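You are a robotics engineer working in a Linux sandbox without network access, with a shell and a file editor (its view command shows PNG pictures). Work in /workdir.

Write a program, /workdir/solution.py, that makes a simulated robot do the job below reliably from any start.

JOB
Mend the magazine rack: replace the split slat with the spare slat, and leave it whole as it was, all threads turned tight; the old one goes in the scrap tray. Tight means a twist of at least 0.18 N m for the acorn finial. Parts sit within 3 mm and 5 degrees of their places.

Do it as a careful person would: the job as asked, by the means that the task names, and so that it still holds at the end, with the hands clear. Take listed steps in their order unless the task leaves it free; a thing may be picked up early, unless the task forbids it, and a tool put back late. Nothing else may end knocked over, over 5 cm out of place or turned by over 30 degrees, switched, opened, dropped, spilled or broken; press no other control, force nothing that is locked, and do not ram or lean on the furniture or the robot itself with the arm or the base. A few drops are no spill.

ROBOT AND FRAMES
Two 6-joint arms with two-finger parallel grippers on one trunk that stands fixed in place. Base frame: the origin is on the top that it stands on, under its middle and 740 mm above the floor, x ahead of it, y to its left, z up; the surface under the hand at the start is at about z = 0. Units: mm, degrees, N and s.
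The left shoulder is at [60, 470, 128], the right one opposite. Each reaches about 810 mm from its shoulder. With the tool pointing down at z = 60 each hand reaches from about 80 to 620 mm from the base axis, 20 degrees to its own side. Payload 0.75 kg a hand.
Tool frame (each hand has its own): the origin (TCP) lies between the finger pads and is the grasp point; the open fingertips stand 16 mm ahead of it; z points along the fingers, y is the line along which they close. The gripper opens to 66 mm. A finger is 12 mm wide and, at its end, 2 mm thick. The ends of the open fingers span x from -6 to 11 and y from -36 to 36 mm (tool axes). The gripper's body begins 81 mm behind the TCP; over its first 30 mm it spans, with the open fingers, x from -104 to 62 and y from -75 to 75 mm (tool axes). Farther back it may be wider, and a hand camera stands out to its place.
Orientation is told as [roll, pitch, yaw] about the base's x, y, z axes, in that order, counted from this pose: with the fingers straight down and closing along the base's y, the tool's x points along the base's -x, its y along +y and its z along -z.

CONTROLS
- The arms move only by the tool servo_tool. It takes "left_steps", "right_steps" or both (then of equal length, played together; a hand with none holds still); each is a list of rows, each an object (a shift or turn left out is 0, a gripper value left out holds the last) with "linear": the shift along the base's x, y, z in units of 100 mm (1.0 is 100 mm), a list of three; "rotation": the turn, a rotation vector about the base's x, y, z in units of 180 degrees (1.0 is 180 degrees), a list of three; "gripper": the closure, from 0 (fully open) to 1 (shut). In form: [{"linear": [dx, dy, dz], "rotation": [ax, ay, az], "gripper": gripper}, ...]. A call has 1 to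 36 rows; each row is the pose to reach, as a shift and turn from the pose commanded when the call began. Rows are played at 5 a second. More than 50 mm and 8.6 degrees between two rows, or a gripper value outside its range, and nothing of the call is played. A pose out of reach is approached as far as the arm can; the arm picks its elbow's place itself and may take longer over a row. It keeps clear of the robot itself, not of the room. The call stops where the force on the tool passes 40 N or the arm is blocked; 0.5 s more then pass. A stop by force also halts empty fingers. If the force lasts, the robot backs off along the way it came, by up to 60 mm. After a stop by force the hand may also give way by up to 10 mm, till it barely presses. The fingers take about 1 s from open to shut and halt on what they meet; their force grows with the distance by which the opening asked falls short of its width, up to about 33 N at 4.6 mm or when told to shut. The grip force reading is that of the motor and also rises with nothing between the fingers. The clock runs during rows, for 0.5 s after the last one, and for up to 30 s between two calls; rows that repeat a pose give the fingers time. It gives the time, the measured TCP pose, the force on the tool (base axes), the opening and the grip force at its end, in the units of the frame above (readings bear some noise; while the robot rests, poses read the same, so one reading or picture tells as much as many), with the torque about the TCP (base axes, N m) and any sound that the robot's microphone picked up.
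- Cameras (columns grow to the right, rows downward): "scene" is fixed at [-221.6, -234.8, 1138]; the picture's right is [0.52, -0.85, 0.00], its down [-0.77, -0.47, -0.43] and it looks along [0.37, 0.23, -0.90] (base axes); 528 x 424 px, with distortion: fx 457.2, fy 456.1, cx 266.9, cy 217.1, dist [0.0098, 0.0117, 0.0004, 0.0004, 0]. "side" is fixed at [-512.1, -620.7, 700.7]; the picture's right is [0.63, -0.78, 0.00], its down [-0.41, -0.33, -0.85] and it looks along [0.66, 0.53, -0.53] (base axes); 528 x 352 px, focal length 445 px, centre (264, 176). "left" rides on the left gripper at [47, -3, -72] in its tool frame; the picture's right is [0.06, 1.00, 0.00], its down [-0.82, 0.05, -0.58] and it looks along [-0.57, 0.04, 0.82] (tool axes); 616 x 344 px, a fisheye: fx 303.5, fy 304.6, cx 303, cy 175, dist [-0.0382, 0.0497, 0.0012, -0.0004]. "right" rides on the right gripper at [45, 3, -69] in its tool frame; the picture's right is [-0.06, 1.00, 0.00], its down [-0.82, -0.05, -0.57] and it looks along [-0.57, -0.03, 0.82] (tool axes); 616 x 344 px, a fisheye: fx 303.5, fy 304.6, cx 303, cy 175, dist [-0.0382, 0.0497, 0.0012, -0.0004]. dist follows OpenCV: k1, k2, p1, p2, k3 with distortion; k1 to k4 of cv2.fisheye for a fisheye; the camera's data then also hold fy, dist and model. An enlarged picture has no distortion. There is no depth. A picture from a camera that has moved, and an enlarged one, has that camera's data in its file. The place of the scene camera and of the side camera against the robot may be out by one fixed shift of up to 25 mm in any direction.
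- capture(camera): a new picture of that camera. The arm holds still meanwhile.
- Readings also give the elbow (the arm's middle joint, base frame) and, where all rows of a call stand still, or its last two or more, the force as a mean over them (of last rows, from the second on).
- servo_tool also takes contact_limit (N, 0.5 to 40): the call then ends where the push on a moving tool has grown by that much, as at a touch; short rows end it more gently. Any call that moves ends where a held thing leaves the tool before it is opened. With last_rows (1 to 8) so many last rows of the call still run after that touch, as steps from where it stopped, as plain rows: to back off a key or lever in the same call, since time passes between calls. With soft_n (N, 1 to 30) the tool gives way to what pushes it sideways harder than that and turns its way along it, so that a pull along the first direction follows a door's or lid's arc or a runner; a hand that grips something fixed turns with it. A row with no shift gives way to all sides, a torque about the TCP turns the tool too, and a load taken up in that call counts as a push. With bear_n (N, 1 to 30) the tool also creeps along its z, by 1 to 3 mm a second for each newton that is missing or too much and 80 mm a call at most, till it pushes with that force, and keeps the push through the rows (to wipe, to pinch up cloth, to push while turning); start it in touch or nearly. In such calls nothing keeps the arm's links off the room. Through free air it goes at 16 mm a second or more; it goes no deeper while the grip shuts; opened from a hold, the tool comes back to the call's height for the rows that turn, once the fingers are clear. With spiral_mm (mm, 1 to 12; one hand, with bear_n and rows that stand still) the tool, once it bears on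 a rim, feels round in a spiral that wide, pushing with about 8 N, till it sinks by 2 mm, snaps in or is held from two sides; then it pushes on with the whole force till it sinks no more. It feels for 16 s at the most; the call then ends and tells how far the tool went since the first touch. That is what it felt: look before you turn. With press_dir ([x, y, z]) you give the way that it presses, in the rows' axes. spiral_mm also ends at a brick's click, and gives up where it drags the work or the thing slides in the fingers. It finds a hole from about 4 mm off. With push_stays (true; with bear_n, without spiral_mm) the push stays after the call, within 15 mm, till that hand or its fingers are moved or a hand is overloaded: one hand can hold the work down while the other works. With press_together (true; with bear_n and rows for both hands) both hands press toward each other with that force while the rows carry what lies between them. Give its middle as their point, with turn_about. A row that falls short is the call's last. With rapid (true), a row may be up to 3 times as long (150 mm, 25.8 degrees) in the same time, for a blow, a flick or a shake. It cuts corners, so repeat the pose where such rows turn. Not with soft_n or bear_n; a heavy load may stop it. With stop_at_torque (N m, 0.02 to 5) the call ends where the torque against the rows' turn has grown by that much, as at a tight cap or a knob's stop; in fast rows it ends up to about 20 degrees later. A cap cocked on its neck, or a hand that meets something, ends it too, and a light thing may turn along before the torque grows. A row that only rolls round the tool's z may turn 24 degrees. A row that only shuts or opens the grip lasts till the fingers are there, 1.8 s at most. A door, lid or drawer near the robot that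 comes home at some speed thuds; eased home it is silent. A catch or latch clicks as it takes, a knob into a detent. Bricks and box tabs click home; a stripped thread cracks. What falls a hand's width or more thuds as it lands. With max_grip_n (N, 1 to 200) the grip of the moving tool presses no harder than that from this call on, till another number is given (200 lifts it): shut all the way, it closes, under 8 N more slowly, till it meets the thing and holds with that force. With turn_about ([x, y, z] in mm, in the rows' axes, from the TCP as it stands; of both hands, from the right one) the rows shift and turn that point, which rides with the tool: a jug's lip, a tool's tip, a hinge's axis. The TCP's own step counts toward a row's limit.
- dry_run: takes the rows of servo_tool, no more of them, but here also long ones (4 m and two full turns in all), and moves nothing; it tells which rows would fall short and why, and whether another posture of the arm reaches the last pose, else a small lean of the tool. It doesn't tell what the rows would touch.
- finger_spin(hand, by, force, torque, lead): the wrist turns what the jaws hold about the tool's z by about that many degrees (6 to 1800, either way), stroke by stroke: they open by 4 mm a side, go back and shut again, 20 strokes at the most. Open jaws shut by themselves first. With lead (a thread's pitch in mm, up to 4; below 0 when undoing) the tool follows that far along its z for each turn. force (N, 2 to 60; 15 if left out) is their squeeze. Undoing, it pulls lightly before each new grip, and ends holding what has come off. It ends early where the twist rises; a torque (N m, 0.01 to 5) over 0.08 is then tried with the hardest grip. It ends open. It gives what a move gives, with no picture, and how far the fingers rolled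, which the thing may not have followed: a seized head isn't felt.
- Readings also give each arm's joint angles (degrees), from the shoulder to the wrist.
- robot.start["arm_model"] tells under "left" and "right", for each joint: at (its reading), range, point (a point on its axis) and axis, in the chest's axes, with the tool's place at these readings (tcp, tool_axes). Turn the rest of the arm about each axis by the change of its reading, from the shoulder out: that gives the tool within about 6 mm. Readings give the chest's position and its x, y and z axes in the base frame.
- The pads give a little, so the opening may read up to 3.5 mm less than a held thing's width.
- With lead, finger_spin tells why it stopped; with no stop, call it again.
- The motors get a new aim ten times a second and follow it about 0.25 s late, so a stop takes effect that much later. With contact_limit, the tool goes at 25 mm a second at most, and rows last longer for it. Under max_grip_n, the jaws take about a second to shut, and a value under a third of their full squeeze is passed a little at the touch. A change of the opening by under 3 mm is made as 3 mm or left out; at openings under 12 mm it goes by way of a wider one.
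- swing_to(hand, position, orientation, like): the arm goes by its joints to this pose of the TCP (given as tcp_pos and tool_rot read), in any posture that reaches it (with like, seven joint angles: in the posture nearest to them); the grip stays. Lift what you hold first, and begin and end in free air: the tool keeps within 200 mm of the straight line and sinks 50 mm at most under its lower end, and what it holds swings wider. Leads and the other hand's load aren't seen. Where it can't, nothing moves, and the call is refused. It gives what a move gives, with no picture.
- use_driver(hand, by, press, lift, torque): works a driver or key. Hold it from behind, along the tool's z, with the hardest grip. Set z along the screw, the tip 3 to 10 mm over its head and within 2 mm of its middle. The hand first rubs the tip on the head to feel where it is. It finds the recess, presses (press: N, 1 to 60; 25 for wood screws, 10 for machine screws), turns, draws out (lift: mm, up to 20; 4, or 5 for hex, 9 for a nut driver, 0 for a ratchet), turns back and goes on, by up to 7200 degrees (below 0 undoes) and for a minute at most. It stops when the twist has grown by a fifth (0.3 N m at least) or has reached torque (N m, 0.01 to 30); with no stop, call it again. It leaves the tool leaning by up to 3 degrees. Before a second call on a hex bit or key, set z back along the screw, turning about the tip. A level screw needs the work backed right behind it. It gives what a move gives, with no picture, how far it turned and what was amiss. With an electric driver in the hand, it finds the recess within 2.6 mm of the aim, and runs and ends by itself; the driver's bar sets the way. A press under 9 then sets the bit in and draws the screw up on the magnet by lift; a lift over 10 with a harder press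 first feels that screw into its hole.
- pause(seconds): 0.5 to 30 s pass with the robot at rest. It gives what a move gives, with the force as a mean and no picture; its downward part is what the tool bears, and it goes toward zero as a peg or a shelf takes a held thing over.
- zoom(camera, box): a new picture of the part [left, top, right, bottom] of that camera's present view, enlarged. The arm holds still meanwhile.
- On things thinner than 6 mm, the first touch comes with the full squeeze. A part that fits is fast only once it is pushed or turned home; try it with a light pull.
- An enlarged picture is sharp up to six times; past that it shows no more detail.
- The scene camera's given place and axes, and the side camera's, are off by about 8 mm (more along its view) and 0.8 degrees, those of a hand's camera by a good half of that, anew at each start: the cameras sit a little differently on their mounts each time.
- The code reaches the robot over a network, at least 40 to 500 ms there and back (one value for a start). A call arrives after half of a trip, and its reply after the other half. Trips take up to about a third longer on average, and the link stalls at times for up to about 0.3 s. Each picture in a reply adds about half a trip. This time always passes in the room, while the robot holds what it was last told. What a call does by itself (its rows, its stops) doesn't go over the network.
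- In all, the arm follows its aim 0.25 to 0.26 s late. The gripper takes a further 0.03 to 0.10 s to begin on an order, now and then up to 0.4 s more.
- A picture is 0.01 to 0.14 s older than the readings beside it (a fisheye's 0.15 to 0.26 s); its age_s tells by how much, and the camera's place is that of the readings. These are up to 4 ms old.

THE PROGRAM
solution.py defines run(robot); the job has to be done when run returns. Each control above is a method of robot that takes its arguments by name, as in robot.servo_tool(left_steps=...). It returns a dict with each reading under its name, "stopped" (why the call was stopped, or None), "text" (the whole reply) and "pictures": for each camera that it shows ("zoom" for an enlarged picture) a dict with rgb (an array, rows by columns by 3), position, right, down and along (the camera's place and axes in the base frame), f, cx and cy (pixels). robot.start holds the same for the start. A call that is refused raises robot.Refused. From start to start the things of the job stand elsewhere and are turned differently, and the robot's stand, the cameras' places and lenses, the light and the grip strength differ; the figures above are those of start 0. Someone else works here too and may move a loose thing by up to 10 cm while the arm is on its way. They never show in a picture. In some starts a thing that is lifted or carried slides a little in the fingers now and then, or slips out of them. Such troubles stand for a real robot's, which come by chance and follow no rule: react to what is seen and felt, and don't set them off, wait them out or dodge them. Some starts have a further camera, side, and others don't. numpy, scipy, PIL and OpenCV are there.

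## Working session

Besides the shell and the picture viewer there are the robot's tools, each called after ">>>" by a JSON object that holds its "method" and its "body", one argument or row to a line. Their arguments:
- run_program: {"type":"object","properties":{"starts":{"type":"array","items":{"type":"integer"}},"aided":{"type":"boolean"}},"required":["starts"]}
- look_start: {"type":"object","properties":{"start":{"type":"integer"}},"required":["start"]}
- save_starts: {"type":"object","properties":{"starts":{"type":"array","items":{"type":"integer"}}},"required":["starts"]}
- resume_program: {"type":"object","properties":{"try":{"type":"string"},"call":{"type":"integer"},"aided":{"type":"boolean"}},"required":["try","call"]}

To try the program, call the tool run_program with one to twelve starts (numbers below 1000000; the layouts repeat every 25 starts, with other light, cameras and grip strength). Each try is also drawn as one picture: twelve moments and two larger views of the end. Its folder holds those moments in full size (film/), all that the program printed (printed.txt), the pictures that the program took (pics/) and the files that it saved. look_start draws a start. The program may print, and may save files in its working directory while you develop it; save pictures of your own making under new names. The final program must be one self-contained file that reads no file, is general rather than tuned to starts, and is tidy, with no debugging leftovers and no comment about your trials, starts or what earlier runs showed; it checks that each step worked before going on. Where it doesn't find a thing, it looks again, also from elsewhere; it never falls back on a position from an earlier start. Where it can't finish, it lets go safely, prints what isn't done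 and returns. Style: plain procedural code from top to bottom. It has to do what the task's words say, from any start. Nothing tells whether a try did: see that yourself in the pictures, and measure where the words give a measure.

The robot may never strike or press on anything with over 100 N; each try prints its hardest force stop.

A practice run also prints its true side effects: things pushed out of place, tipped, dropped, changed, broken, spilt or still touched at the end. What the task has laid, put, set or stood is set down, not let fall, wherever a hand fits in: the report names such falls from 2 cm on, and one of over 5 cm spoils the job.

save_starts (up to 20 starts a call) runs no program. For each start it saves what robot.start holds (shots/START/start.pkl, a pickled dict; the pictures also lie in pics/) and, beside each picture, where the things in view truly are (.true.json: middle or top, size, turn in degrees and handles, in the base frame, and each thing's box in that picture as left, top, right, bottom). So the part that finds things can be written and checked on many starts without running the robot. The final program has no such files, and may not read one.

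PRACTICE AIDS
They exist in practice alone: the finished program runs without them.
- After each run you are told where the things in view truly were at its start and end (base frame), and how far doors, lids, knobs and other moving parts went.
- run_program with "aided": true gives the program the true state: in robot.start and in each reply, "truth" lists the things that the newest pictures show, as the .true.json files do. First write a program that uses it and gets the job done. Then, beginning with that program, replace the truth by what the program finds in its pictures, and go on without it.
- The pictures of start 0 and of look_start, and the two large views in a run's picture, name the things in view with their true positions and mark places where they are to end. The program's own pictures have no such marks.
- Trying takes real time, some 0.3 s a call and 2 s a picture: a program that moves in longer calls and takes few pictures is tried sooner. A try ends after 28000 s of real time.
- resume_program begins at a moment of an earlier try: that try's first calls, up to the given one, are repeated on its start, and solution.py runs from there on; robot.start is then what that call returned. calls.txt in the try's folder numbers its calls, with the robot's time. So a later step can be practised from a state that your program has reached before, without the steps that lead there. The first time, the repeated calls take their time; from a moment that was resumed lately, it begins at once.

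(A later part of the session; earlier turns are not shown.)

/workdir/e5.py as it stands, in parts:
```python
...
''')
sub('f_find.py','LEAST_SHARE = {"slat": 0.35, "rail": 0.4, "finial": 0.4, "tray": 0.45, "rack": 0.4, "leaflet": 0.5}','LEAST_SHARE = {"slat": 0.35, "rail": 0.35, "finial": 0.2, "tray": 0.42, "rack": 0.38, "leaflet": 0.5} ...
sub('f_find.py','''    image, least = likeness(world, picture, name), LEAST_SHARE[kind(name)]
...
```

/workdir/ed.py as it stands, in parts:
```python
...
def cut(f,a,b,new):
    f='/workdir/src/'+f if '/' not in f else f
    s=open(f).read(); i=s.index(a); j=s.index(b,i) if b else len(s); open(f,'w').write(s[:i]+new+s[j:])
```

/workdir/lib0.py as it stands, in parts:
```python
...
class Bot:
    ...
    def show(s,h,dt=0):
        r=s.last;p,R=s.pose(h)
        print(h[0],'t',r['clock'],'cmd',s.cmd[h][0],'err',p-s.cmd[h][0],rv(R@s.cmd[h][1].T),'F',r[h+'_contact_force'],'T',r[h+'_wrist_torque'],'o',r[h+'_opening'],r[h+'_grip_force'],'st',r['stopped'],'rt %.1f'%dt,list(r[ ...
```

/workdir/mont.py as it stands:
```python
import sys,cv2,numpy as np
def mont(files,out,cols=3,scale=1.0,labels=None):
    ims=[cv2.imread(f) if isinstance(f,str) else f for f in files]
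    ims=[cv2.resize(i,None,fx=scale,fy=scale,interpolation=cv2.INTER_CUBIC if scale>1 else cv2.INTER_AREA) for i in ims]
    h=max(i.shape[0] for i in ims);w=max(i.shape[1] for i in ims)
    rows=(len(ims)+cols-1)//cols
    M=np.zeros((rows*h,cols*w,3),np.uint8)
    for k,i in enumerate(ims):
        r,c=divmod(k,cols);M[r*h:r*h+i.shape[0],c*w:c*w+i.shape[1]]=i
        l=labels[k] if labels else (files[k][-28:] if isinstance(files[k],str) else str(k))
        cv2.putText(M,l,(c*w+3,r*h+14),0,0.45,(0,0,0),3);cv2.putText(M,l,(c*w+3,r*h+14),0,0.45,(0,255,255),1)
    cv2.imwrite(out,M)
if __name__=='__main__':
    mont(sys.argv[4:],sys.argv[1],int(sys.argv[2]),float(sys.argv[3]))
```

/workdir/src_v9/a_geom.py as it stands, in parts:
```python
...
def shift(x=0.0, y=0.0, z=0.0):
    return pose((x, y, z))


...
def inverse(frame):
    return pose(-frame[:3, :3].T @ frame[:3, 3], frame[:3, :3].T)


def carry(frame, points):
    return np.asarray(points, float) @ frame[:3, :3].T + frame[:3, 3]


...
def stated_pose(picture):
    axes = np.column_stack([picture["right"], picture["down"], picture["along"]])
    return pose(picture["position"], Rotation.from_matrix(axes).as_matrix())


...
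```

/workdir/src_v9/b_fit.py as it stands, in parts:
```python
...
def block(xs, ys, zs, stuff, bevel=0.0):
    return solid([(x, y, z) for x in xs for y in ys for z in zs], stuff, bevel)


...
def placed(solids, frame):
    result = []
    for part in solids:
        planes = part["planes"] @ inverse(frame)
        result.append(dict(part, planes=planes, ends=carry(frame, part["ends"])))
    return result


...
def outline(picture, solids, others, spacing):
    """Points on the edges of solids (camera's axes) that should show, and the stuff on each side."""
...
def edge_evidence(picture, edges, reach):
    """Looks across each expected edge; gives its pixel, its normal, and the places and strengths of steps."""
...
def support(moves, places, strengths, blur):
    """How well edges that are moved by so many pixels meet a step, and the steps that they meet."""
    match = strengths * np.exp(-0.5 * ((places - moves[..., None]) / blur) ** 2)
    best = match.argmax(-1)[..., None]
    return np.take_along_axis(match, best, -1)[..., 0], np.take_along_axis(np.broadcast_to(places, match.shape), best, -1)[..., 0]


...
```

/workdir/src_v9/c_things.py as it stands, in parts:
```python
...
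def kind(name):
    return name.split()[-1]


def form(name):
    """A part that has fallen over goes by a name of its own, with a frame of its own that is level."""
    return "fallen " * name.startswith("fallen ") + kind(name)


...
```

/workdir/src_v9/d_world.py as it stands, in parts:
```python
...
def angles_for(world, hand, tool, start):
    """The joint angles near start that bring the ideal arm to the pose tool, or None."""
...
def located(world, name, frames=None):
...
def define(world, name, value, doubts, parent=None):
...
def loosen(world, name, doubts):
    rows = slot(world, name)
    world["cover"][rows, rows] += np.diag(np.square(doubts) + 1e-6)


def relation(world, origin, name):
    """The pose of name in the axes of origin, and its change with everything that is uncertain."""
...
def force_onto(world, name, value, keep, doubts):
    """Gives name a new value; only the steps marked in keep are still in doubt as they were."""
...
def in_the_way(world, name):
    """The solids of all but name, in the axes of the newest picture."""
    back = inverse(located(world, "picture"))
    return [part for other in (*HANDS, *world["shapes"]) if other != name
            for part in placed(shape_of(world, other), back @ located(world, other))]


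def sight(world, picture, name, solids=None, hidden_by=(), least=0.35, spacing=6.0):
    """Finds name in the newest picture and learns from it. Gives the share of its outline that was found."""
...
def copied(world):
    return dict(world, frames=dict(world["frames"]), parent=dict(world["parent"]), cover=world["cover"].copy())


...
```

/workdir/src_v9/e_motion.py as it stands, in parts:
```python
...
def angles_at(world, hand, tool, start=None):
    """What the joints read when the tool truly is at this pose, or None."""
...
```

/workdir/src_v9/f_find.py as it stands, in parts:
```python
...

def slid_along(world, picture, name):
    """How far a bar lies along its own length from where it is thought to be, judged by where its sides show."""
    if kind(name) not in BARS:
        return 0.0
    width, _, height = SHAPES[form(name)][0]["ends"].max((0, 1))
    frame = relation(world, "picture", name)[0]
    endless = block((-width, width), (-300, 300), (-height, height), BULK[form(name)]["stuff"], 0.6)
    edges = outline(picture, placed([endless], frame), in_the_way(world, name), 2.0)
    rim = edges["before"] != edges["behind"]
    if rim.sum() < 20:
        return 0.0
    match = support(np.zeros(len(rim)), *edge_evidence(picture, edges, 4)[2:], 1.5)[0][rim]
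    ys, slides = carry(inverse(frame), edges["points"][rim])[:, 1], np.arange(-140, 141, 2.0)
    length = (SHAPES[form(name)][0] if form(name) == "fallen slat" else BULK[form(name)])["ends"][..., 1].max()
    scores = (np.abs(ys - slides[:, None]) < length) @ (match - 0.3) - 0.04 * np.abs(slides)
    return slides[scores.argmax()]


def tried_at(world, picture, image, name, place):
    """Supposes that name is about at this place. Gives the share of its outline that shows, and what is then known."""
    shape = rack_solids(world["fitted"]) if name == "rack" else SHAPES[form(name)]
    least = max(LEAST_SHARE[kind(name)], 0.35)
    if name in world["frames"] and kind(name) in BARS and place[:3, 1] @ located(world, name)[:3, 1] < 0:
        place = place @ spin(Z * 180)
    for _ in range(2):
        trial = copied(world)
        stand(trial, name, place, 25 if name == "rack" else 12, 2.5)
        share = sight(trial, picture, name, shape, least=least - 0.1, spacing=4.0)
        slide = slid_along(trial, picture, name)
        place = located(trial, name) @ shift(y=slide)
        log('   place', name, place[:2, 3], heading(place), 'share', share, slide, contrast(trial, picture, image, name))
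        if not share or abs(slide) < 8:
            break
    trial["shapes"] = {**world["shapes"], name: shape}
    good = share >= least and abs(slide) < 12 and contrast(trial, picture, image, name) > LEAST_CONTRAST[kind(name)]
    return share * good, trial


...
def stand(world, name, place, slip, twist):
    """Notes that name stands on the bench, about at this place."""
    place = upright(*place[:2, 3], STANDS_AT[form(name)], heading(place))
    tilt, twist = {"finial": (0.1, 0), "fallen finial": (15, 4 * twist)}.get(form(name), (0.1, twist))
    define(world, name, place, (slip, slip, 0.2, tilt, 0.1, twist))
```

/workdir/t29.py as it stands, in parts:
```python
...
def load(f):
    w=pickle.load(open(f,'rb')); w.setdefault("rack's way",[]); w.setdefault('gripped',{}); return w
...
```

```bash
cd /workdir; awk '/STEP 13/,/STEP 14/' runs/035_start52/log.txt | grep -v '^mv' | cut -c1-175 | head -60; grep -h TRAY runs/035*/log.txt
```

```text
=== STEP 13 fit the number 6 slat call 506 clock 801.1
GRIP number 6 slat 31.83636474609375 left [363.96 489.77  12.42] 89.98558445261766 [ 0. 12.  8.] [0. 0. 0.]
  see 257 left camera f303 number 6 slat share 0.57 n 36 step [ 0.1  -1.42  0.09 -0.01 -0.01  0.08] sur 0.3 sd [0.21 2.86 0.7  0.19 0.24 0.22] 
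   there number 6 slat 0.0
  see 258 left camera f303 number 6 slat share 0.56 n 47 step [ 0.27 -0.63  0.2  -0.02 -0.02 -0.04] sur 0.5 sd [0.1  2.72 0.61 0.19 0.24 0.13] 
   there number 6 slat 12.0
  see 259 left camera f303 number 6 slat share 0.59 n 54 step [-0.2  -0.87  0.02 -0.03 -0.    0.  ] sur 0.4 sd [0.08 3.01 0.4  0.18 0.24 0.1 ] 
   there number 6 slat 34.0
  see 260 left camera f303 number 6 slat share 0.47 n 79 step [-2.17  2.19 -0.11 -0.03  0.03  1.98] sur 0.9 sd [0.16 1.59 0.41 0.18 0.23 0.09] 
   place number 6 slat [335.82 489.96] 89.96210244142608 share 0.46839337494720723 98.0 0.8452043652068826
  see 261 left camera f303 number 6 slat share 0.60 n 82 step [-0.05 -5.98 -0.01 -0.01 -0.    0.06] sur 0.5 sd [0.07 4.22 0.32 0.18 0.23 0.08] 
   place number 6 slat [333.68 489.91] 90.02595098810784 share 0.6003213741993275 8.0 0.7519743568263948
  see 262 left camera f303 fallen number 6 slat share 0.20 n 33 step [ 0.64  1.38  0.04  0.01 -0.    1.33] sur 0.6 sd [0.26 5.1  0.52 0.18 0.24 0.15] REJECTED
   place fallen number 6 slat [340.06 495.35] 88.0 share 0.0 96.0 0.8308937125955859
GRIP number 6 slat 18.584197998046875 left [341.68 489.91  12.4 ] 90.02595098810784 [ 0. 12.  8.] [0. 0. 0.]
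  see 263 left camera f303 number 6 slat share 0.54 n 35 step [-0.26 -0.44  0.04 -0.   -0.   -0.  ] sur 0.1 sd [0.21 4.19 0.63 0.19 0.24 0.22] 
   there number 6 slat -22.0
  see 264 left camera f303 number 6 slat share 0.55 n 46 step [ 0.06  0.03  0.13 -0.   -0.01  0.01] sur 0.2 sd [0.1  4.53 0.57 0.19 0.23 0.13] 
   there number 6 slat -6.0
  see 265 left camera f303 number 6 slat share 0.57 n 52 step [-0.05  0.03  0.03 -0.02 -0.   -0.03] sur 0.1 sd [0.08 4.81 0.4  0.18 0.23 0.1 ] 
   there number 6 slat 14.0
  see 266 left camera f303 number 6 slat share 0.67 n 51 step [-0.06 -1.16 -0.08  0.08 -0.07 -0.36] sur 1.6 sd [0.15 4.71 0.48 0.5  0.96 0.1 ] 
HELD True [ 1.08 -0.04 -0.34 -0.06 -0.07 -0.26]
  see 267 right camera f303 rack share 0.53 n 251 step [-0.1  -0.51  0.1   0.01  0.07 -0.01] sur 0.8 sd [0.26 0.36 0.29 0.07 0.09 0.07] 
  see 268 left camera f303 number 6 slat share 0.49 n 35 step [-0.02 -0.45  0.32 -0.57 -0.06 -0.01] sur 0.3 sd [0.15 4.53 0.6  0.54 0.95 0.09] 
HELD True [ 1.47 -0.03 -0.31 -0.05  0.4  -0.27]
  see 269 right camera f303 rack share 0.53 n 266 step [ 0.59  0.32  0.2   0.01  0.02 -0.11] sur 0.7 sd [0.26 0.36 0.27 0.07 0.08 0.08] 
  see 270 right camera f881 rack share 0.54 n 281 step [ 0.56  0.26  0.08  0.12 -0.05 -0.01] sur 1.6 sd [0.16 0.3  0.18 0.03 0.05 0.03] 
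  see 271 right camera f881 number 6 slat share 0.36 n 43 step [-0.82  4.72 -0.4   0.5   0.56 -0.06] sur 1.6 sd [0.5  1.22 0.54 0.29 0.52 0.24] 
  see 272 left camera f303 rack share 0.58 n 62 step [-1.11 -0.03 -0.47  0.    0.11  0.02] sur 1.7 sd [0.35 0.54 0.35 0.11 0.1  0.13] 
  see 273 left camera f303 number 6 slat share 0.53 n 38 step [-0.   -0.57  0.61 -0.94 -0.04  0.09] sur 1.1 sd [0.15 1.47 0.57 0.41 0.95 0.11] 
  see 274 left camera f892 rack share 0.63 n 27 step [ 0.03  0.71 -0.36  0.08 -0.01 -0.03] sur 1.5 sd [0.41 0.47 0.31 0.11 0.11 0.12] 
  see 275 left camera f892 number 6 slat share 0.50 n 56 step [ 0.14 -0.29  0.37  0.12  0.16  0.22] sur 1.6 sd [0.13 1.33 0.26 0.21 0.86 0.06] 
  see 276 right camera f303 rack share 0.54 n 269 step [-0.54 -0.14  0.22  0.02  0.03 -0.01] sur 0.6 sd [0.25 0.31 0.27 0.06 0.08 0.08] 
  see 277 right camera f1148 rack share 0.49 n 170 step [ 0.65 -0.02 -0.62 -0.09 -0.1  -0.04] sur 1.8 sd [0.19 0.31 0.21 0.06 0.06 0.04] 
  see 278 right camera f1148 number 6 slat share 0.03 n 3 step [ 0.3   0.65  0.15 -0.26  0.03  0.02] sur 0.9 sd [0.53 0.97 0.67 0.36 0.52 0.19] REJECTED
  see 279 right camera f1148 number 6 slat share 0.03 n 3 step [ 0.1   1.    0.02 -0.23  0.04  0.08] sur 0.4 sd [0.67 1.72 1.02 0.6  0.93 0.38] REJECTED
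  see 280 right camera f1148 number 6 slat share 0.03 n 3 step [-0.    0.49  2.79  0.93  0.24  0.25] sur 0.4 sd [0.87 3.25 1.2  1.02 1.98 0.81] REJECTED
  see 281 right camera f303 rack share 0.53 n 258 step [-0.18 -0.22  0.26  0.    0.05  0.01] sur 0.8 sd [0.24 0.32 0.26 0.06 0.08 0.06] 
  see 282 right camera f1175 rack share 0.51 n 215 step [ 0.51 -0.11 -0.65 -0.06 -0.02 -0.01] sur 1.7 sd [0.15 0.28 0.21 0.06 0.05 0.03] 
  see 283 right camera f1175 number 6 slat share 0.03 n 4 step [-0.08 -0.42 -0.21  0.2   0.01 -0.02] sur 0.6 sd [0.5  0.98 0.72 0.42 0.51 0.19] REJECTED
  see 284 right camera f1175 number 6 slat share 0.02 n 2 step [0.14 1.44 0.1  0.14 0.06 0.13] sur 0.6 sd [0.66 1.91 1.17 0.75 0.94 0.39] REJECTED
  see 285 right camera f1175 number 6 slat share 0.20 n 21 step [  0.3   -0.69 -15.69   0.82  -0.14  -0.12] sur 1.9 sd [0.86 3.55 1.56 1.5  1.65 0.83] REJECTED
  see 286 right camera f303 rack share 0.51 n 242 step [-0.27  0.39  0.54  0.06  0.05  0.03] sur 1.1 sd [0.26 0.35 0.28 0.07 0.08 0.07] 
  see 287 right camera f1204 rack share 0.53 n 244 step [ 0.62 -0.07 -0.65 -0.05 -0.03 -0.03] sur 1.8 sd [0.12 0.27 0.23 0.06 0.05 0.03] 
  see 288 right camera f1204 number 6 slat share 0.04 n 5 step [ 0.55  0.8  -0.18  0.17  0.06  0.06] sur 1.2 sd [0.5  0.97 0.83 0.47 0.52 0.19] REJECTED
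  see 289 right camera f1204 number 6 slat share 0.13 n 15 step [ 0.06  1.54  1.84 -9.63  0.02 -0.11] sur 3.4 sd [0.59 1.93 0.9  0.44 0.92 0.35] REJECTED
  see 290 right camera f1204 number 6 slat share 0.16 n 17 step [-0.13  5.17  0.95 -9.17 -0.54 -0.49] sur 1.3 sd [0.83 1.66 1.02 0.65 1.59 0.56] REJECTED
Traceback (most recent call last):
  File "/workdir/src/i_job.py", line 156, in persist
    step(world, *details)
    ~~~~^^^^^^^^^^^^^^^^^
  File "/workdir/src/i_job.py", line 82, in refit
    return (fit_bar if kind(name) in BARS else screw_on)(world, hand, name)
           ~~~~~~~~~~~~~~~~~~~~~~~~~~~~~~~~~~~~~~~~~~~~~^^^^^^^^^^^^^^^^^^^
  File "/workdir/src/h_skills.py", line 492, in fit_bar
    enter(world, hand, name, seat, POST_TOP if kind(name) == "slat" else STUD_TOP, 12)
    ~~~~~^^^^^^^^^^^^^^^^^^^^^^^^^^^^^^^^^^^^^^^^^^^^^^^^^^^^^^^^^^^^^^^^^^^^^^^^^^^^^
  File "/workdir/src/h_skills.py", line 473, in enter
    watch(world, hand, name, rim, (0.05, 0.7, 0.7, 0.7, 0.2, 0.1))
TRAY 0.9090909090909091 0.10274170274170275
TRAY 0.9090909090909091 0.08975468975468975
TRAY 0.9191919191919192 0.10764790764790765
TRAY 0.9090909090909091 0.1038961038961039
TRAY 0.9090909090909091 0.10014430014430015
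TRAY 0.9090909090909091 0.10591630591630592
TRAY 0.9090909090909091 0.10014430014430015
TRAY 0.9090909090909091 0.09581529581529581
TRAY 0.9090909090909091 0.10216450216450217
TRAY 0.9090909090909091 0.1137085137085137
TRAY 0.9090909090909091 0.10735930735930736
TRAY 0.9090909090909091 0.09985569985569985
```

```bash
cd /workdir && r=runs/035_start52; python3 mont.py v/m.png 3 0.72 $r/fit259.jpg $r/fit265.jpg $r/fit266.jpg $r/fit271.jpg $r/fit278.jpg $r/fit288.jpg; cat tr.py; python3 tr.py $r "ash slat" 2>&1 | tail -30 | cut -c1-200
```

```text
import json,sys
run,name=sys.argv[1:3]; last=None
for l in open(run+'/truth.jsonl'):
    c,n,t=json.loads(l)
    now=[x[1:] for x in t if x[0]==name]
    if now and now!=last: print(c,n,now); last=now
944 566 [[[200.0, -19.0, 56.0], -89.0, 0], [[200.0, -19.0, 81.0], -89.0, 0], [[200.0, -20.0, 131.0], -89.0, 0], [[200.0, -20.0, 156.0], -89.0, 0], [[201.0, -20.0, 181.0], -89.0, 0]]
945 566 [[[200.0, -19.0, 56.0], -89.0, 0], [[200.0, -19.0, 81.0], -89.0, 0], [[200.0, -20.0, 131.0], -89.0, 0], [[200.0, -20.0, 156.0], -89.0, 0], [[200.0, -20.0, 181.0], -89.0, 0]]
949 566 [[[200.0, -19.0, 56.0], -89.0, 0], [[200.0, -19.0, 81.0], -89.0, 0], [[200.0, -19.0, 131.0], -89.0, 0], [[200.0, -19.0, 156.0], -89.0, 0], [[200.0, -19.0, 181.0], -89.0, 0]]
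958 572 [[[201.0, -21.0, 56.0], -89.0, 0], [[201.0, -21.0, 81.0], -89.0, 0], [[201.0, -21.0, 131.0], -90.0, 0], [[201.0, -21.0, 156.0], -89.0, 0], [[201.0, -21.0, 181.0], -89.0, 0]]
970 577 [[[201.0, -20.0, 56.0], -90.0, 0], [[201.0, -20.0, 81.0], -90.0, 0], [[201.0, -20.0, 131.0], -90.0, 0], [[201.0, -20.0, 156.0], -90.0, 0], [[201.0, -20.0, 181.0], -90.0, 0]]
1006 594 [[[201.0, -20.0, 56.0], -90.0, 0], [[200.0, -20.0, 81.0], -90.0, 0], [[201.0, -20.0, 131.0], -90.0, 0], [[201.0, -20.0, 156.0], -90.0, 0], [[201.0, -20.0, 181.0], -90.0, 0]]
1011 599 [[[200.0, -20.0, 56.0], -90.0, 0], [[200.0, -20.0, 81.0], -90.0, 0], [[201.0, -20.0, 131.0], -90.0, 0], [[201.0, -20.0, 156.0], -90.0, 0], [[201.0, -20.0, 181.0], -90.0, 0]]
1019 604 [[[200.0, -19.0, 56.0], -90.0, 0], [[200.0, -19.0, 81.0], -90.0, 0], [[200.0, -20.0, 131.0], -90.0, 0], [[201.0, -20.0, 156.0], -90.0, 0], [[201.0, -20.0, 181.0], -90.0, 0]]
1020 604 [[[201.0, -18.0, 56.0], -90.0, 0], [[201.0, -18.0, 81.0], -90.0, 0], [[201.0, -18.0, 131.0], -90.0, 0], [[201.0, -18.0, 156.0], -90.0, 0], [[201.0, -18.0, 181.0], -90.0, 0]]
1023 604 [[[201.0, -17.0, 56.0], -90.0, 0], [[201.0, -17.0, 81.0], -90.0, 0], [[201.0, -18.0, 131.0], -90.0, 0], [[201.0, -18.0, 156.0], -90.0, 0], [[201.0, -18.0, 181.0], -90.0, 0]]
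1024 604 [[[201.0, -17.0, 56.0], -90.0, 0], [[201.0, -17.0, 81.0], -90.0, 0], [[201.0, -17.0, 131.0], -90.0, 0], [[202.0, -17.0, 156.0], -90.0, 0], [[202.0, -17.0, 181.0], -90.0, 0]]
1027 604 [[[201.0, -17.0, 56.0], -90.0, 0], [[201.0, -17.0, 81.0], -90.0, 0], [[201.0, -17.0, 131.0], -90.0, 0], [[201.0, -17.0, 156.0], -90.0, 0], [[202.0, -17.0, 181.0], -90.0, 0]]
1028 604 [[[201.0, -16.0, 56.0], -90.0, 0], [[201.0, -16.0, 81.0], -90.0, 0], [[201.0, -17.0, 131.0], -90.0, 0], [[201.0, -17.0, 156.0], -90.0, 0], [[201.0, -17.0, 181.0], -90.0, 0]]
1036 609 [[[201.0, -17.0, 56.0], -90.0, 0], [[201.0, -17.0, 81.0], -90.0, 0], [[201.0, -17.0, 131.0], -90.0, 0], [[201.0, -17.0, 156.0], -90.0, 0], [[202.0, -17.0, 181.0], -90.0, 0]]
1037 609 [[[200.0, -17.0, 56.0], -90.0, 0], [[200.0, -17.0, 81.0], -90.0, 0], [[200.0, -17.0, 131.0], -90.0, 0], [[201.0, -17.0, 156.0], -90.0, 0], [[201.0, -17.0, 181.0], -90.0, 0]]
1044 609 [[[200.0, -17.0, 56.0], -90.0, 0], [[200.0, -17.0, 81.0], -90.0, 0], [[200.0, -18.0, 131.0], -90.0, 0], [[201.0, -18.0, 156.0], -90.0, 0], [[201.0, -18.0, 181.0], -90.0, 0]]
1045 609 [[[200.0, -17.0, 56.0], -90.0, 0], [[200.0, -17.0, 81.0], -90.0, 0], [[200.0, -17.0, 131.0], -90.0, 0], [[200.0, -17.0, 156.0], -90.0, 0], [[200.0, -17.0, 181.0], -90.0, 0]]
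1054 614 [[[200.0, -17.0, 56.0], -90.0, 0], [[200.0, -17.0, 81.0], -90.0, 0], [[200.0, -17.0, 131.0], -90.0, 0], [[200.0, -18.0, 156.0], -90.0, 0], [[200.0, -17.0, 181.0], -90.0, 0]]
1064 619 [[[200.0, -17.0, 56.0], -90.0, 0], [[200.0, -17.0, 81.0], -90.0, 0], [[200.0, -18.0, 131.0], -90.0, 0], [[200.0, -18.0, 156.0], -90.0, 0], [[200.0, -17.0, 181.0], -90.0, 0]]
1069 619 [[[200.0, -17.0, 56.0], -90.0, 0], [[200.0, -17.0, 81.0], -90.0, 0], [[200.0, -18.0, 131.0], -90.0, 0], [[200.0, -18.0, 156.0], -90.0, 0], [[200.0, -18.0, 181.0], -90.0, 0]]
1070 619 [[[200.0, -17.0, 56.0], -90.0, 0], [[200.0, -17.0, 81.0], -90.0, 0], [[200.0, -18.0, 131.0], -90.0, 0], [[200.0, -18.0, 156.0], -90.0, 0], [[200.0, -17.0, 181.0], -90.0, 0]]
1083 622 [[[199.0, -17.0, 56.0], -90.0, 0], [[199.0, -17.0, 81.0], -90.0, 0], [[200.0, -18.0, 131.0], -90.0, 0], [[200.0, -18.0, 156.0], -90.0, 0], [[200.0, -18.0, 181.0], -90.0, 0]]
1085 623 [[[194.0, -21.0, 56.0], -92.0, 0], [[194.0, -21.0, 81.0], -92.0, 0], [[194.0, -21.0, 131.0], -92.0, 0], [[195.0, -21.0, 156.0], -92.0, 0], [[195.0, -21.0, 181.0], -92.0, 0]]
1086 623 [[[169.0, -26.0, 56.0], -90.0, 0], [[169.0, -26.0, 81.0], -90.0, 0], [[169.0, -26.0, 131.0], -90.0, 0], [[169.0, -26.0, 156.0], -90.0, 0], [[169.0, -26.0, 181.0], -90.0, 0]]
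1087 623 [[[152.0, -28.0, 56.0], -90.0, 0], [[152.0, -28.0, 81.0], -90.0, 0], [[152.0, -28.0, 131.0], -90.0, 0], [[153.0, -28.0, 156.0], -90.0, 0], [[153.0, -28.0, 181.0], -90.0, 0]]
1088 623 [[[132.0, -34.0, 56.0], -87.0, 0], [[132.0, -34.0, 81.0], -87.0, 0], [[132.0, -34.0, 131.0], -87.0, 0], [[132.0, -34.0, 156.0], -87.0, 0], [[132.0, -34.0, 181.0], -87.0, 0]]
1089 623 [[[131.0, -34.0, 56.0], -87.0, 0], [[131.0, -34.0, 81.0], -87.0, 0], [[131.0, -34.0, 131.0], -87.0, 0], [[131.0, -34.0, 156.0], -87.0, 0], [[131.0, -34.0, 181.0], -87.0, 0]]
1090 624 [[[123.0, -36.0, 56.0], -90.0, 0], [[123.0, -36.0, 81.0], -90.0, 0], [[123.0, -37.0, 131.0], -90.0, 0], [[123.0, -37.0, 156.0], -90.0, 0], [[123.0, -37.0, 181.0], -90.0, 0]]
1091 624 [[[96.0, -43.0, 56.0], -90.0, 0], [[96.0, -43.0, 81.0], -90.0, 0], [[96.0, -43.0, 131.0], -90.0, 0], [[96.0, -43.0, 156.0], -90.0, 0], [[96.0, -43.0, 181.0], -90.0, 0]]
1092 624 [[[77.0, -49.0, 56.0], -90.0, 0], [[77.0, -49.0, 81.0], -90.0, 0], [[77.0, -49.0, 131.0], -90.0, 0], [[77.0, -49.0, 156.0], -90.0, 0], [[77.0, -49.0, 181.0], -90.0, 0]]
```

View /workdir/v/m.png

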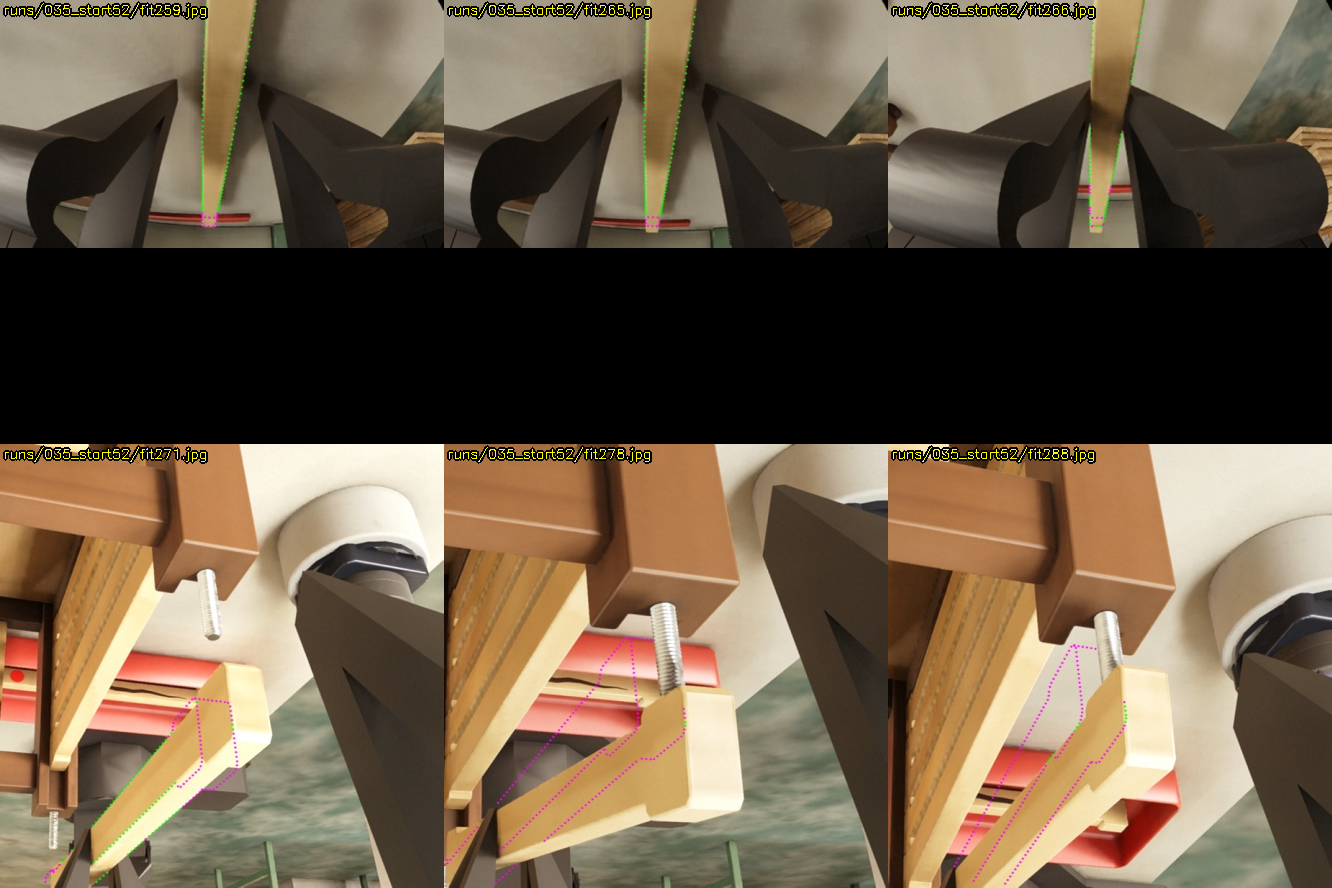

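```bash
cd /workdir && cat > t31.py <<'E'
"""offline: slid_along in the come-down views and the first watch"""
import sys,pickle,numpy as np,cv2,devrun,dev,glob,re,os,json
from multiprocessing import Pool
G=devrun.G; globals().update({k:v for k,v in G.items() if k!='run'})
G['log']=lambda *a:None; G['TRACE']=lambda *a:None
def at(w,f):
    p=dev.load(f); hand=f.split('_')[-1].split('.')[0]
    tool=stated_pose(p)@inverse(w['stated'][hand])
    w['angles'][hand]=angles_for(w,hand,tool,angles_at(w,hand,tool))
    force_onto(w,hand+' play',np.eye(4),np.zeros(6),PLAY)
    define(w,'picture',np.eye(4),(0.1,0.1,0.2,0.05,0.05,0.05),hand+' camera')
    return p,hand
def old(world, picture, name):
    width, _, height = SHAPES[form(name)][0]["ends"].max((0, 1))
    frame = relation(world, "picture", name)[0]
    endless = block((-width, width), (-300, 300), (-height, height), BULK[form(name)]["stuff"], 0.6)
    edges = outline(picture, placed([endless], frame), in_the_way(world, name), 2.0)
    rim = edges["before"] != edges["behind"]
    if rim.sum() < 20: return 0.0
    match = support(np.zeros(len(rim)), *edge_evidence(picture, edges, 4)[2:], 1.5)[0][rim]
    ys, slides = carry(inverse(frame), edges["points"][rim])[:, 1], np.arange(-140, 141, 2.0)
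    length = BULK[form(name)]["ends"][..., 1].max()
    scores = (np.abs(ys - slides[:, None]) < length) @ (match - 0.3) - 0.04 * np.abs(slides)
    return slides[scores.argmax()]
def pics(r):
    return sorted((f for f in glob.glob(r+'/pics/*.png') if int(os.path.basename(f).split('_')[0])>0),key=lambda f:int(os.path.basename(f).split('_')[0]))
def cases(r):
    """(step pkl, name, three pictures)"""
    calls=[l.split() for l in open(r+'/calls.txt')]
    shots=[int(c[0]) for c in calls if c[0].isdigit() and c[3] in('capture','zoom')]
    P=pics(r); assert len(P)==len(shots),(len(P),len(shots))
    for m in re.finditer(r'=== STEP (\d+) fit the (.*slat|top rail) call (\d+)',open(r+'/log.txt').read()):
        k,name,c=int(m[1]),m[2],int(m[3])
        yield r+'/step%02d.pkl'%(k-1),name,[p for s,p in zip(shots,P) if s>c][:3]
def one(c):
    f,name,ps=c; w=pickle.load(open(f,'rb')); out=[]
    if name not in w['shapes']: return ''
    stand(w,name,located(w,name),6,3)
    for p in ps:
        pic,hand=at(w,p); w['reading'][hand+'_opening']=WIDTH[form(name)]+GRIP_SPARE
        s=sight(w,pic,name); row=['%.2f'%s,'%4d'%old(w,pic,name),'%4d'%G['slid_along'](w,pic,name)]
        for d in(-50,50):
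            t=copied(w); t['frames'][name]=t['frames'][name]@shift(y=d); row.append('%4d'%(G['slid_along'](t,pic,name)+d))
        out.append(' '.join(row)); loosen(w,name,ON_BENCH*(1,2,0,0,0,.5))
    return f[9:16]+' '+name[:8]+' | '+' | '.join(out)
if __name__=='__main__':
    C=[c for r in sorted(glob.glob('runs/035*')) for c in cases(r)]
    for l in Pool(6).map(one,C): print(l)
E
python3 - <<'E'
from ed import *
cut('f_find.py','def slid_along','def tried_at','''def slid_along(world, picture, name):
    """How far a bar lies along its own length from where it is thought to be, judged by where its sides show."""
    frame, slides = relation(world, "picture", name)[0], np.arange(-140, 141, 2.0)
    scores = -0.04 * np.abs(slides)
    for part in SHAPES[form(name)] if kind(name) in BARS else []:
        xs, (first, last), zs = np.transpose([part["ends"].min((0, 1)), part["ends"].max((0, 1))])
        endless = block(xs, (-300, 300), zs, part["stuff"], 0.6)
        edges = outline(picture, placed([endless], frame), in_the_way(world, name), 2.0)
        rim = edges["before"] != edges["behind"]
        if rim.sum() >= 20:
            match = support(np.zeros(len(rim)), *edge_evidence(picture, edges, 4)[2:], 1.5)[0][rim]
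            ys = carry(inverse(frame), edges["points"][rim])[:, 1] - slides[:, None]
            scores += ((ys > first) & (ys < last)) @ (match - 0.3)
    return slides[scores.argmax()]


''')
E
nproc; head -3 runs/035_start52/calls.txt; ls runs/035_start52/pics | head; time python3 t31.py
```

```text
2
1 0.1 s capture
2 0.6 s capture
3 2.1 s swing_to
000_left.json
000_left.png
000_right.json
000_right.png
000_scene.json
000_scene.png
000_side.json
000_side.png
001_scene.json
001_scene.png
start45 spare sl | 0.56    0    0  -24    4 | 0.58   -2    2    2    4 | 0.55    0    4    0   26
start45 number 4 | 0.58    0    2    6    4 | 0.60    0    6    0    6 | 0.65   -6    2  -26    4
start45 number 5 | 0.57    0    4  -36    4 | 0.61   -2    4  -26    4 | 0.63   -2    0  -32    2
start45 number 6 | 0.56    0    4    2    4 | 0.57    0    2  -28    6 | 0.63   -2    2  -26    8
start45 top rail | 0.50    2    2    0    4 | 0.54    0    0   -2    2 | 0.57    2    2    0    4
start49 spare sl | 0.57    0    4    2    6 | 0.61   -2    6  -26    4 | 0.56    0    4  -22   10
start49 number 4 | 0.45    0    2    0    6 | 0.46   -2    0   -2    2 | 0.47   -4    4  -30    4
start49 number 5 | 0.57    0    4    0    4 | 0.59   -2    2    4    4 | 0.64   -4    2    0    4
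start49 number 6 | 0.56    0    4    2    2 | 0.55   -2    2    0    4 | 0.58    0    8  -18    8
start49 top rail | 0.54    0    0   -2    2 | 0.61    0    0    2    4 | 0.77   -4   -4   -8    0
start51 spare sl | 0.59    0   -4   -8   -4 | 0.62    0   -4   -4   -4 | 0.53   -2    0   -2    2
start51 number 4 | 0.46    0    4    0    6 | 0.46    0    4  -26    4 | 0.47    6  -14  -32  -10
start51 number 5 | 0.61   -2    2  -16    0 | 0.63   -4    0  -26    4 | 0.63   -6    2  -26    0
start51 number 6 | 0.54   -2    2   -2    4 | 0.55   -4  -10  -36  -10 | 0.54    2    8  -26   12
start51 top rail | 0.43    2    2    0    4 | 0.50    4    4   -2    6 | 0.54    2    2    0    2
start52 spare sl | 0.60    0    4   -6    6 | 0.60    0    2    2    6 | 0.65   -8    0  -28    6
start52 number 4 | 0.56   -2    2    2    4 | 0.61    0    4    4    6 | 0.62   -2    0    0    2
start52 number 5 | 0.60    0    2  -44    4 | 0.64    0    2  -28    6 | 0.66   -2    0  -28    6
start52 number 6 | 0.57    0    0    2    4 | 0.56   12   18  -12   22 | 0.59   34   16   14   14
start52 top rail | 0.49    0    0   -2    4 | 0.55    0    0    2    4 | 0.60    0    0    2    6
start53 spare sl | 0.51    0   -2  -32    6 | 0.58   -4   -4  -34    6 | 0.57    0    6    4   10
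start53 number 4 | 0.47    0    2    0    6 | 0.46    0    2   -4    6 | 0.49   12   -2   -8   26
start53 number 5 | 0.58    0    6    0    8 | 0.61   -4    4    2    2 | 0.64   -4    2  -30    4
start53 number 6 | 0.54    2    8    4   10 | 0.54    0    0   -2   30 | 0.53   18   18   18   22
start53 top rail | 0.46    0    0    0    4 | 0.48    2    2   -2    6 | 0.59    0    0   -2    6
start54 spare sl | 0.63    0    4   -6    6 | 0.65   -2   -4    2    0 | 0.50    0    0    0    0
start54 number 4 | 0.47    0    2    4    6 | 0.49    0    4    4    8 | 0.52    8  -10  -12   18
start54 number 5 | 0.61    0    0    4    6 | 0.62   -2    0    4    4 | 0.66   -4    4  -40    6
start54 number 6 | 0.61    0    2    0    6 | 0.59   -2    0  -30   10 | 0.62    0    4    0   14
start54 top rail | 0.43    0    0    2    6 | 0.45    0    0    0    8 | 0.57    2    2    0    4
start55 spare sl | 0.46    0    2    6   10 | 0.44    0    4    4   20 | 0.44    0    2  -24    8
start55 number 4 | 0.47    0    0    2    8 | 0.47    0    6   -6    6 | 0.52    0    2  -26    8
start55 number 5 | 0.57    2    2    2   10 | 0.60    0    6    2    4 | 0.68   -6    0    2    2
start55 number 6 | 0.57    0    0    0    4 | 0.58    0    6    2    8 | 0.64   -2    0  -28    6
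start55 top rail | 0.53    2    2    0    6 | 0.64    2    2    2    6 | 0.61    0    0   -2    2
start56 spare sl | 0.54    0    2  -24    4 | 0.54    0    2  -34    6 | 0.44  -10    0    2    2
start56 number 4 | 0.46    0    2    4    6 | 0.47    0    0   -2    4 | 0.49    0    8  -18   14
start56 number 5 | 0.59    0    4    0    4 | 0.61   -2    2    2    4 | 0.66   -4    4  -30    4
start56 number 6 | 0.58    0    4    0    8 | 0.56    4    4  -20   16 | 0.57    2    8    6    8
start56 top rail | 0.40    0    0    2    6 | 0.44    0    0    0    4 | 0.58    0    0    2    4
start57 spare sl | 0.57    0   -8   -8    6 | 0.62    2    0   -4   20 | 0.62    4   -4   -6   24
start57 number 4 | 0.49    0    0    2    4 | 0.54    0    2    0    4 | 0.55   -8    0  -28    6
start57 number 5 | 0.53    0    2  -26    6 | 0.57    0    4  -28    6 | 0.61   -8    0    0    2
start57 number 6 | 0.52    0    0    2    4 | 0.55    0    2    0    6 | 0.59    0    4  -22   10
start57 top rail | 0.52    2    2    0    4 | 0.63    2    2    2    6 | 0.61    0    0   -2    2
start58 spare sl | 0.61    0   -4   -6   -8 | 0.64    0   -4   -8   -2 | 0.68    6   28   32   44
start58 number 4 | 0.52    0    0    2    4 | 0.55    0    2  -22   10 | 0.57   -6    4    6    6
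start58 number 5 | 0.60    0  -22  -26    6 | 0.65   -2    0  -24    4 | 0.64   -6    2    2    2
start58 number 6 | 0.59    0    0    2    8 | 0.60    0    2  -28    6 | 0.62    0   10  -22   10
start58 top rail | 0.60    0    0   -2    2 | 0.59    2    2   -4    4 | 0.60    0    0    0    6
start59 spare sl | 0.65    0   -4   -4    0 | 0.64    0   -2   -2   28 | 0.67    2   -2   -8   -4
start59 number 4 | 0.47    0    2    0    6 | 0.45   -2    2    0    4 | 0.52  -10    0    0    4
start59 number 5 | 0.59    0    4    0    2 | 0.62   -4    0  -30    0 | 0.67   -8    0    0    0
start59 number 6 | 0.59    2    2    4    6 | 0.59   -2    0    0    4 | 0.61   -4   -2    0    4
start59 top rail | 0.54    0    0    0    4 | 0.64    2    2    2    6 | 0.64    0    0   -2    2
start60 spare sl | 0.57   -4  -12  -20  -12 | 0.63    0   -6   -6   -6 | 0.58    0    2  -36   -2
start60 number 4 | 0.51    0    2    0    6 | 0.51   -2    2    4    4 | 0.58   -4    2  -30    4
start60 number 5 | 0.51    0    6  -36  -22 | 0.53   -2  -24  -24    4 | 0.57   -4    4  -30    4
start60 number 6 | 0.51    0    2   -2    6 | 0.56    0    4  -26    8 | 0.59    0    2  -30    4
start60 top rail | 0.44    2    2    0    6 | 0.56    0    0   -2    4 | 0.56    0    0    2    4
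real	0m32.409s
user	1m3.053s
sys	0m0.520s
```

```bash
cd /workdir && cp src_v9/f_find.py src/f_find.py && cat > t32.py <<'E'
import glob,re,sys
for r in sorted(glob.glob('runs/%s*'%sys.argv[1])):
    L=open(r+'/log.txt').read().split('\n'); out=[]; state=0; fitting=False
    for l in L:
        if l.startswith('=== STEP'): fitting='fit the' in l and 'finial' not in l
        if l.startswith('HELD'): state=1
        m=re.match(r'  see (\d+) (\w+) camera f(\d+) (.*slat|top rail) share ([\d.]+) n (\d+) step \[(.*?)\]',l)
        if m and state and fitting and int(m[3])>400:
            out.append('%s:%s(%.0f)'%(m[4][-6:].replace(' slat',''),m[5],float(m[7].split()[1]))); state=0
    print(r[9:],' '.join(out))
E
python3 t32.py 035; python3 t32.py 029; awk '/STEP 13/,/STEP 14/' runs/035_start52/log.txt | grep  'there\|place\|GRIP\|HELD\|Runtime\|HOVER' | cut -c1-130
```

```text
start45 e:0.43(-3) 4:0.50(5) 5:0.52(4) 6:0.52(5) p rail:0.55(4)
start49 e:0.44(-4) 4:0.53(5) 5:0.53(4) 6:0.51(6) p rail:0.54(9)
start51 e:0.42(-4) 4:0.57(3) 5:0.53(2) 6:0.54(5) p rail:0.52(2)
start52 e:0.46(-3) 4:0.54(4) 5:0.52(5) 6:0.36(5) 6:0.35(5) 6:0.37(3) 6:0.37(3) 6:0.37(4) 6:0.53(6) p rail:0.54(2)
start53 e:0.47(-4) 4:0.61(4) 5:0.60(4) 6:0.59(4) p rail:0.65(6)
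start54 e:0.44(-2) 4:0.60(2) 5:0.61(2) 6:0.60(3) p rail:0.61(-1)
start55 e:0.51(-3) 4:0.52(3) 5:0.52(4) 6:0.51(4) p rail:0.61(3)
start56 e:0.42(-6) 4:0.58(4) 5:0.51(5) 6:0.36(-8) p rail:0.59(8)
start57 e:0.44(-2) 4:0.48(5) 5:0.50(4) 6:0.47(4) p rail:0.64(8)
start58 e:0.45(-3) 4:0.55(5) 5:0.57(3) 6:0.55(4) p rail:0.62(4)
start59 e:0.45(-5) 4:0.53(8) 5:0.54(6) 6:0.53(7) p rail:0.58(11)
start60 e:0.42(-4) 4:0.55(5) 5:0.54(4) 6:0.50(5) p rail:0.52(4)
start10 
start16 
start17 
start20 
start21 
start22 
start23 
start24 
start25 
start26 
start28 
start29 
GRIP number 6 slat 31.83636474609375 left [363.96 489.77  12.42] 89.98558445261766 [ 0. 12.  8.] [0. 0. 0.]
   there number 6 slat 0.0
   there number 6 slat 12.0
   there number 6 slat 34.0
   place number 6 slat [335.82 489.96] 89.96210244142608 share 0.46839337494720723 98.0 0.8452043652068826
   place number 6 slat [333.68 489.91] 90.02595098810784 share 0.6003213741993275 8.0 0.7519743568263948
   place fallen number 6 slat [340.06 495.35] 88.0 share 0.0 96.0 0.8308937125955859
GRIP number 6 slat 18.584197998046875 left [341.68 489.91  12.4 ] 90.02595098810784 [ 0. 12.  8.] [0. 0. 0.]
   there number 6 slat -22.0
   there number 6 slat -6.0
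   there number 6 slat 14.0
HELD True [ 1.08 -0.04 -0.34 -0.06 -0.07 -0.26]
HELD True [ 1.47 -0.03 -0.31 -0.05  0.4  -0.27]
    raise RuntimeError(f"the {name} cannot be made out over the rack")
RuntimeError: the number 6 slat cannot be made out over the rack
HELD True [-2.47 -0.04  0.4  -0.7   5.7   0.11]
   there number 6 slat -4.0
GRIP number 6 slat 29.02325439453125 left [360.89 489.31  12.42] 89.82499740393877 [ 0. 12.  8.] [0. 0. 0.]
   there number 6 slat -6.0
   there number 6 slat 0.0
   there number 6 slat 4.0
HELD True [ 0.17 -0.    0.09 -0.01 -0.13 -0.09]
HELD True [ 0.57 -0.    0.21 -0.02  0.51 -0.11]
    raise RuntimeError(f"the {name} cannot be made out over the rack")
RuntimeError: the number 6 slat cannot be made out over the rack
HELD True [-4.64 -0.01  1.28 -0.59  5.85  0.14]
   there number 6 slat 0.0
GRIP number 6 slat 30.28369140625 left [362.18 489.61  12.43] 89.99333548966482 [ 0. 12.  8.] [0. 0. 0.]
   there number 6 slat -8.0
   there number 6 slat 0.0
   there number 6 slat 4.0
HELD True [ 0.88  0.01 -0.18  0.    0.15 -0.03]
HELD True [ 1.27  0.   -0.13 -0.    0.7  -0.04]
HOVER [-0.44  2.96 26.06 -0.3   0.64 -8.57]
    raise RuntimeError(f"the {name} cannot be made out over the rack")
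RuntimeError: the number 6 slat cannot be made out over the rack
HELD True [-3.43  0.02  1.27 -2.23 12.31  0.6 ]
   there number 6 slat -22.0
GRIP number 6 slat 30.8831787109375 left [362.6  490.87  12.44] 89.77199947414282 [ 0. 12.  8.] [0. 0. 0.]
   there number 6 slat -8.0
   there number 6 slat 6.0
   there number 6 slat 4.0
HELD True [-0.17  0.06  0.12  0.07  0.24  0.24]
HELD True [0.62 0.04 0.01 0.05 0.63 0.23]
HOVER [-1.27  2.14 26.7   0.38 -0.36 -9.23]
    raise RuntimeError(f"the {name} cannot be made out over the rack")
RuntimeError: the number 6 slat cannot be made out over the rack
HELD True [-4.07  0.03  1.63 -2.07 12.69  0.48]
   there number 6 slat -22.0
GRIP number 6 slat 30.05255126953125 left [361.67 490.8   12.44] 89.79677511071397 [ 0. 12.  8.] [0. 0. 0.]
   there number 6 slat -2.0
   there number 6 slat 0.0
   there number 6 slat 6.0
HELD True [-0.27  0.05  0.14  0.05  0.26  0.23]
HELD True [0.17 0.03 0.29 0.04 0.57 0.22]
HOVER [ -0.77   2.07  24.63   0.38  -0.32 -10.47]
    raise RuntimeError(f"the {name} cannot be made out over the rack")
RuntimeError: the number 6 slat cannot be made out over the rack
HELD True [-4.58 -0.09  1.45 -1.42 12.48  0.37]
   there number 6 slat 0.0
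GRIP number 6 slat 30.52032470703125 left [362.06 491.44  12.41] 89.7448618031034 [ 0. 12.  8.] [0. 0. 0.]
   there number 6 slat -2.0
   there number 6 slat 0.0
   there number 6 slat -28.0
   place number 6 slat [396.81 491.6 ] 89.75562005632469 share 0.45848444929562665 38.0 0.9370879578359353
   place number 6 slat [392.82 491.62] 89.82492868343152 share 0.5829772857425308 0.0 0.9293261330219963
   place fallen number 6 slat [296. 492.] -90.0 share 0.0 -140.0 0.9416406214372066
GRIP number 6 slat 44.024932861328125 left [392.82 491.62  12.38] 89.82492868343152 [ 0. 12.  8.] [0. 0. 0.]
   there number 6 slat 0.0
   there number 6 slat 0.0
   there number 6 slat -2.0
HELD True [ 0.59 -0.04 -0.09 -0.04  0.16 -0.16]
HELD True [ 0.05 -0.05  0.16 -0.05  0.29 -0.16]
HOVER [ 1.09 -0.4   5.93 -0.02 -0.4   6.46]
```

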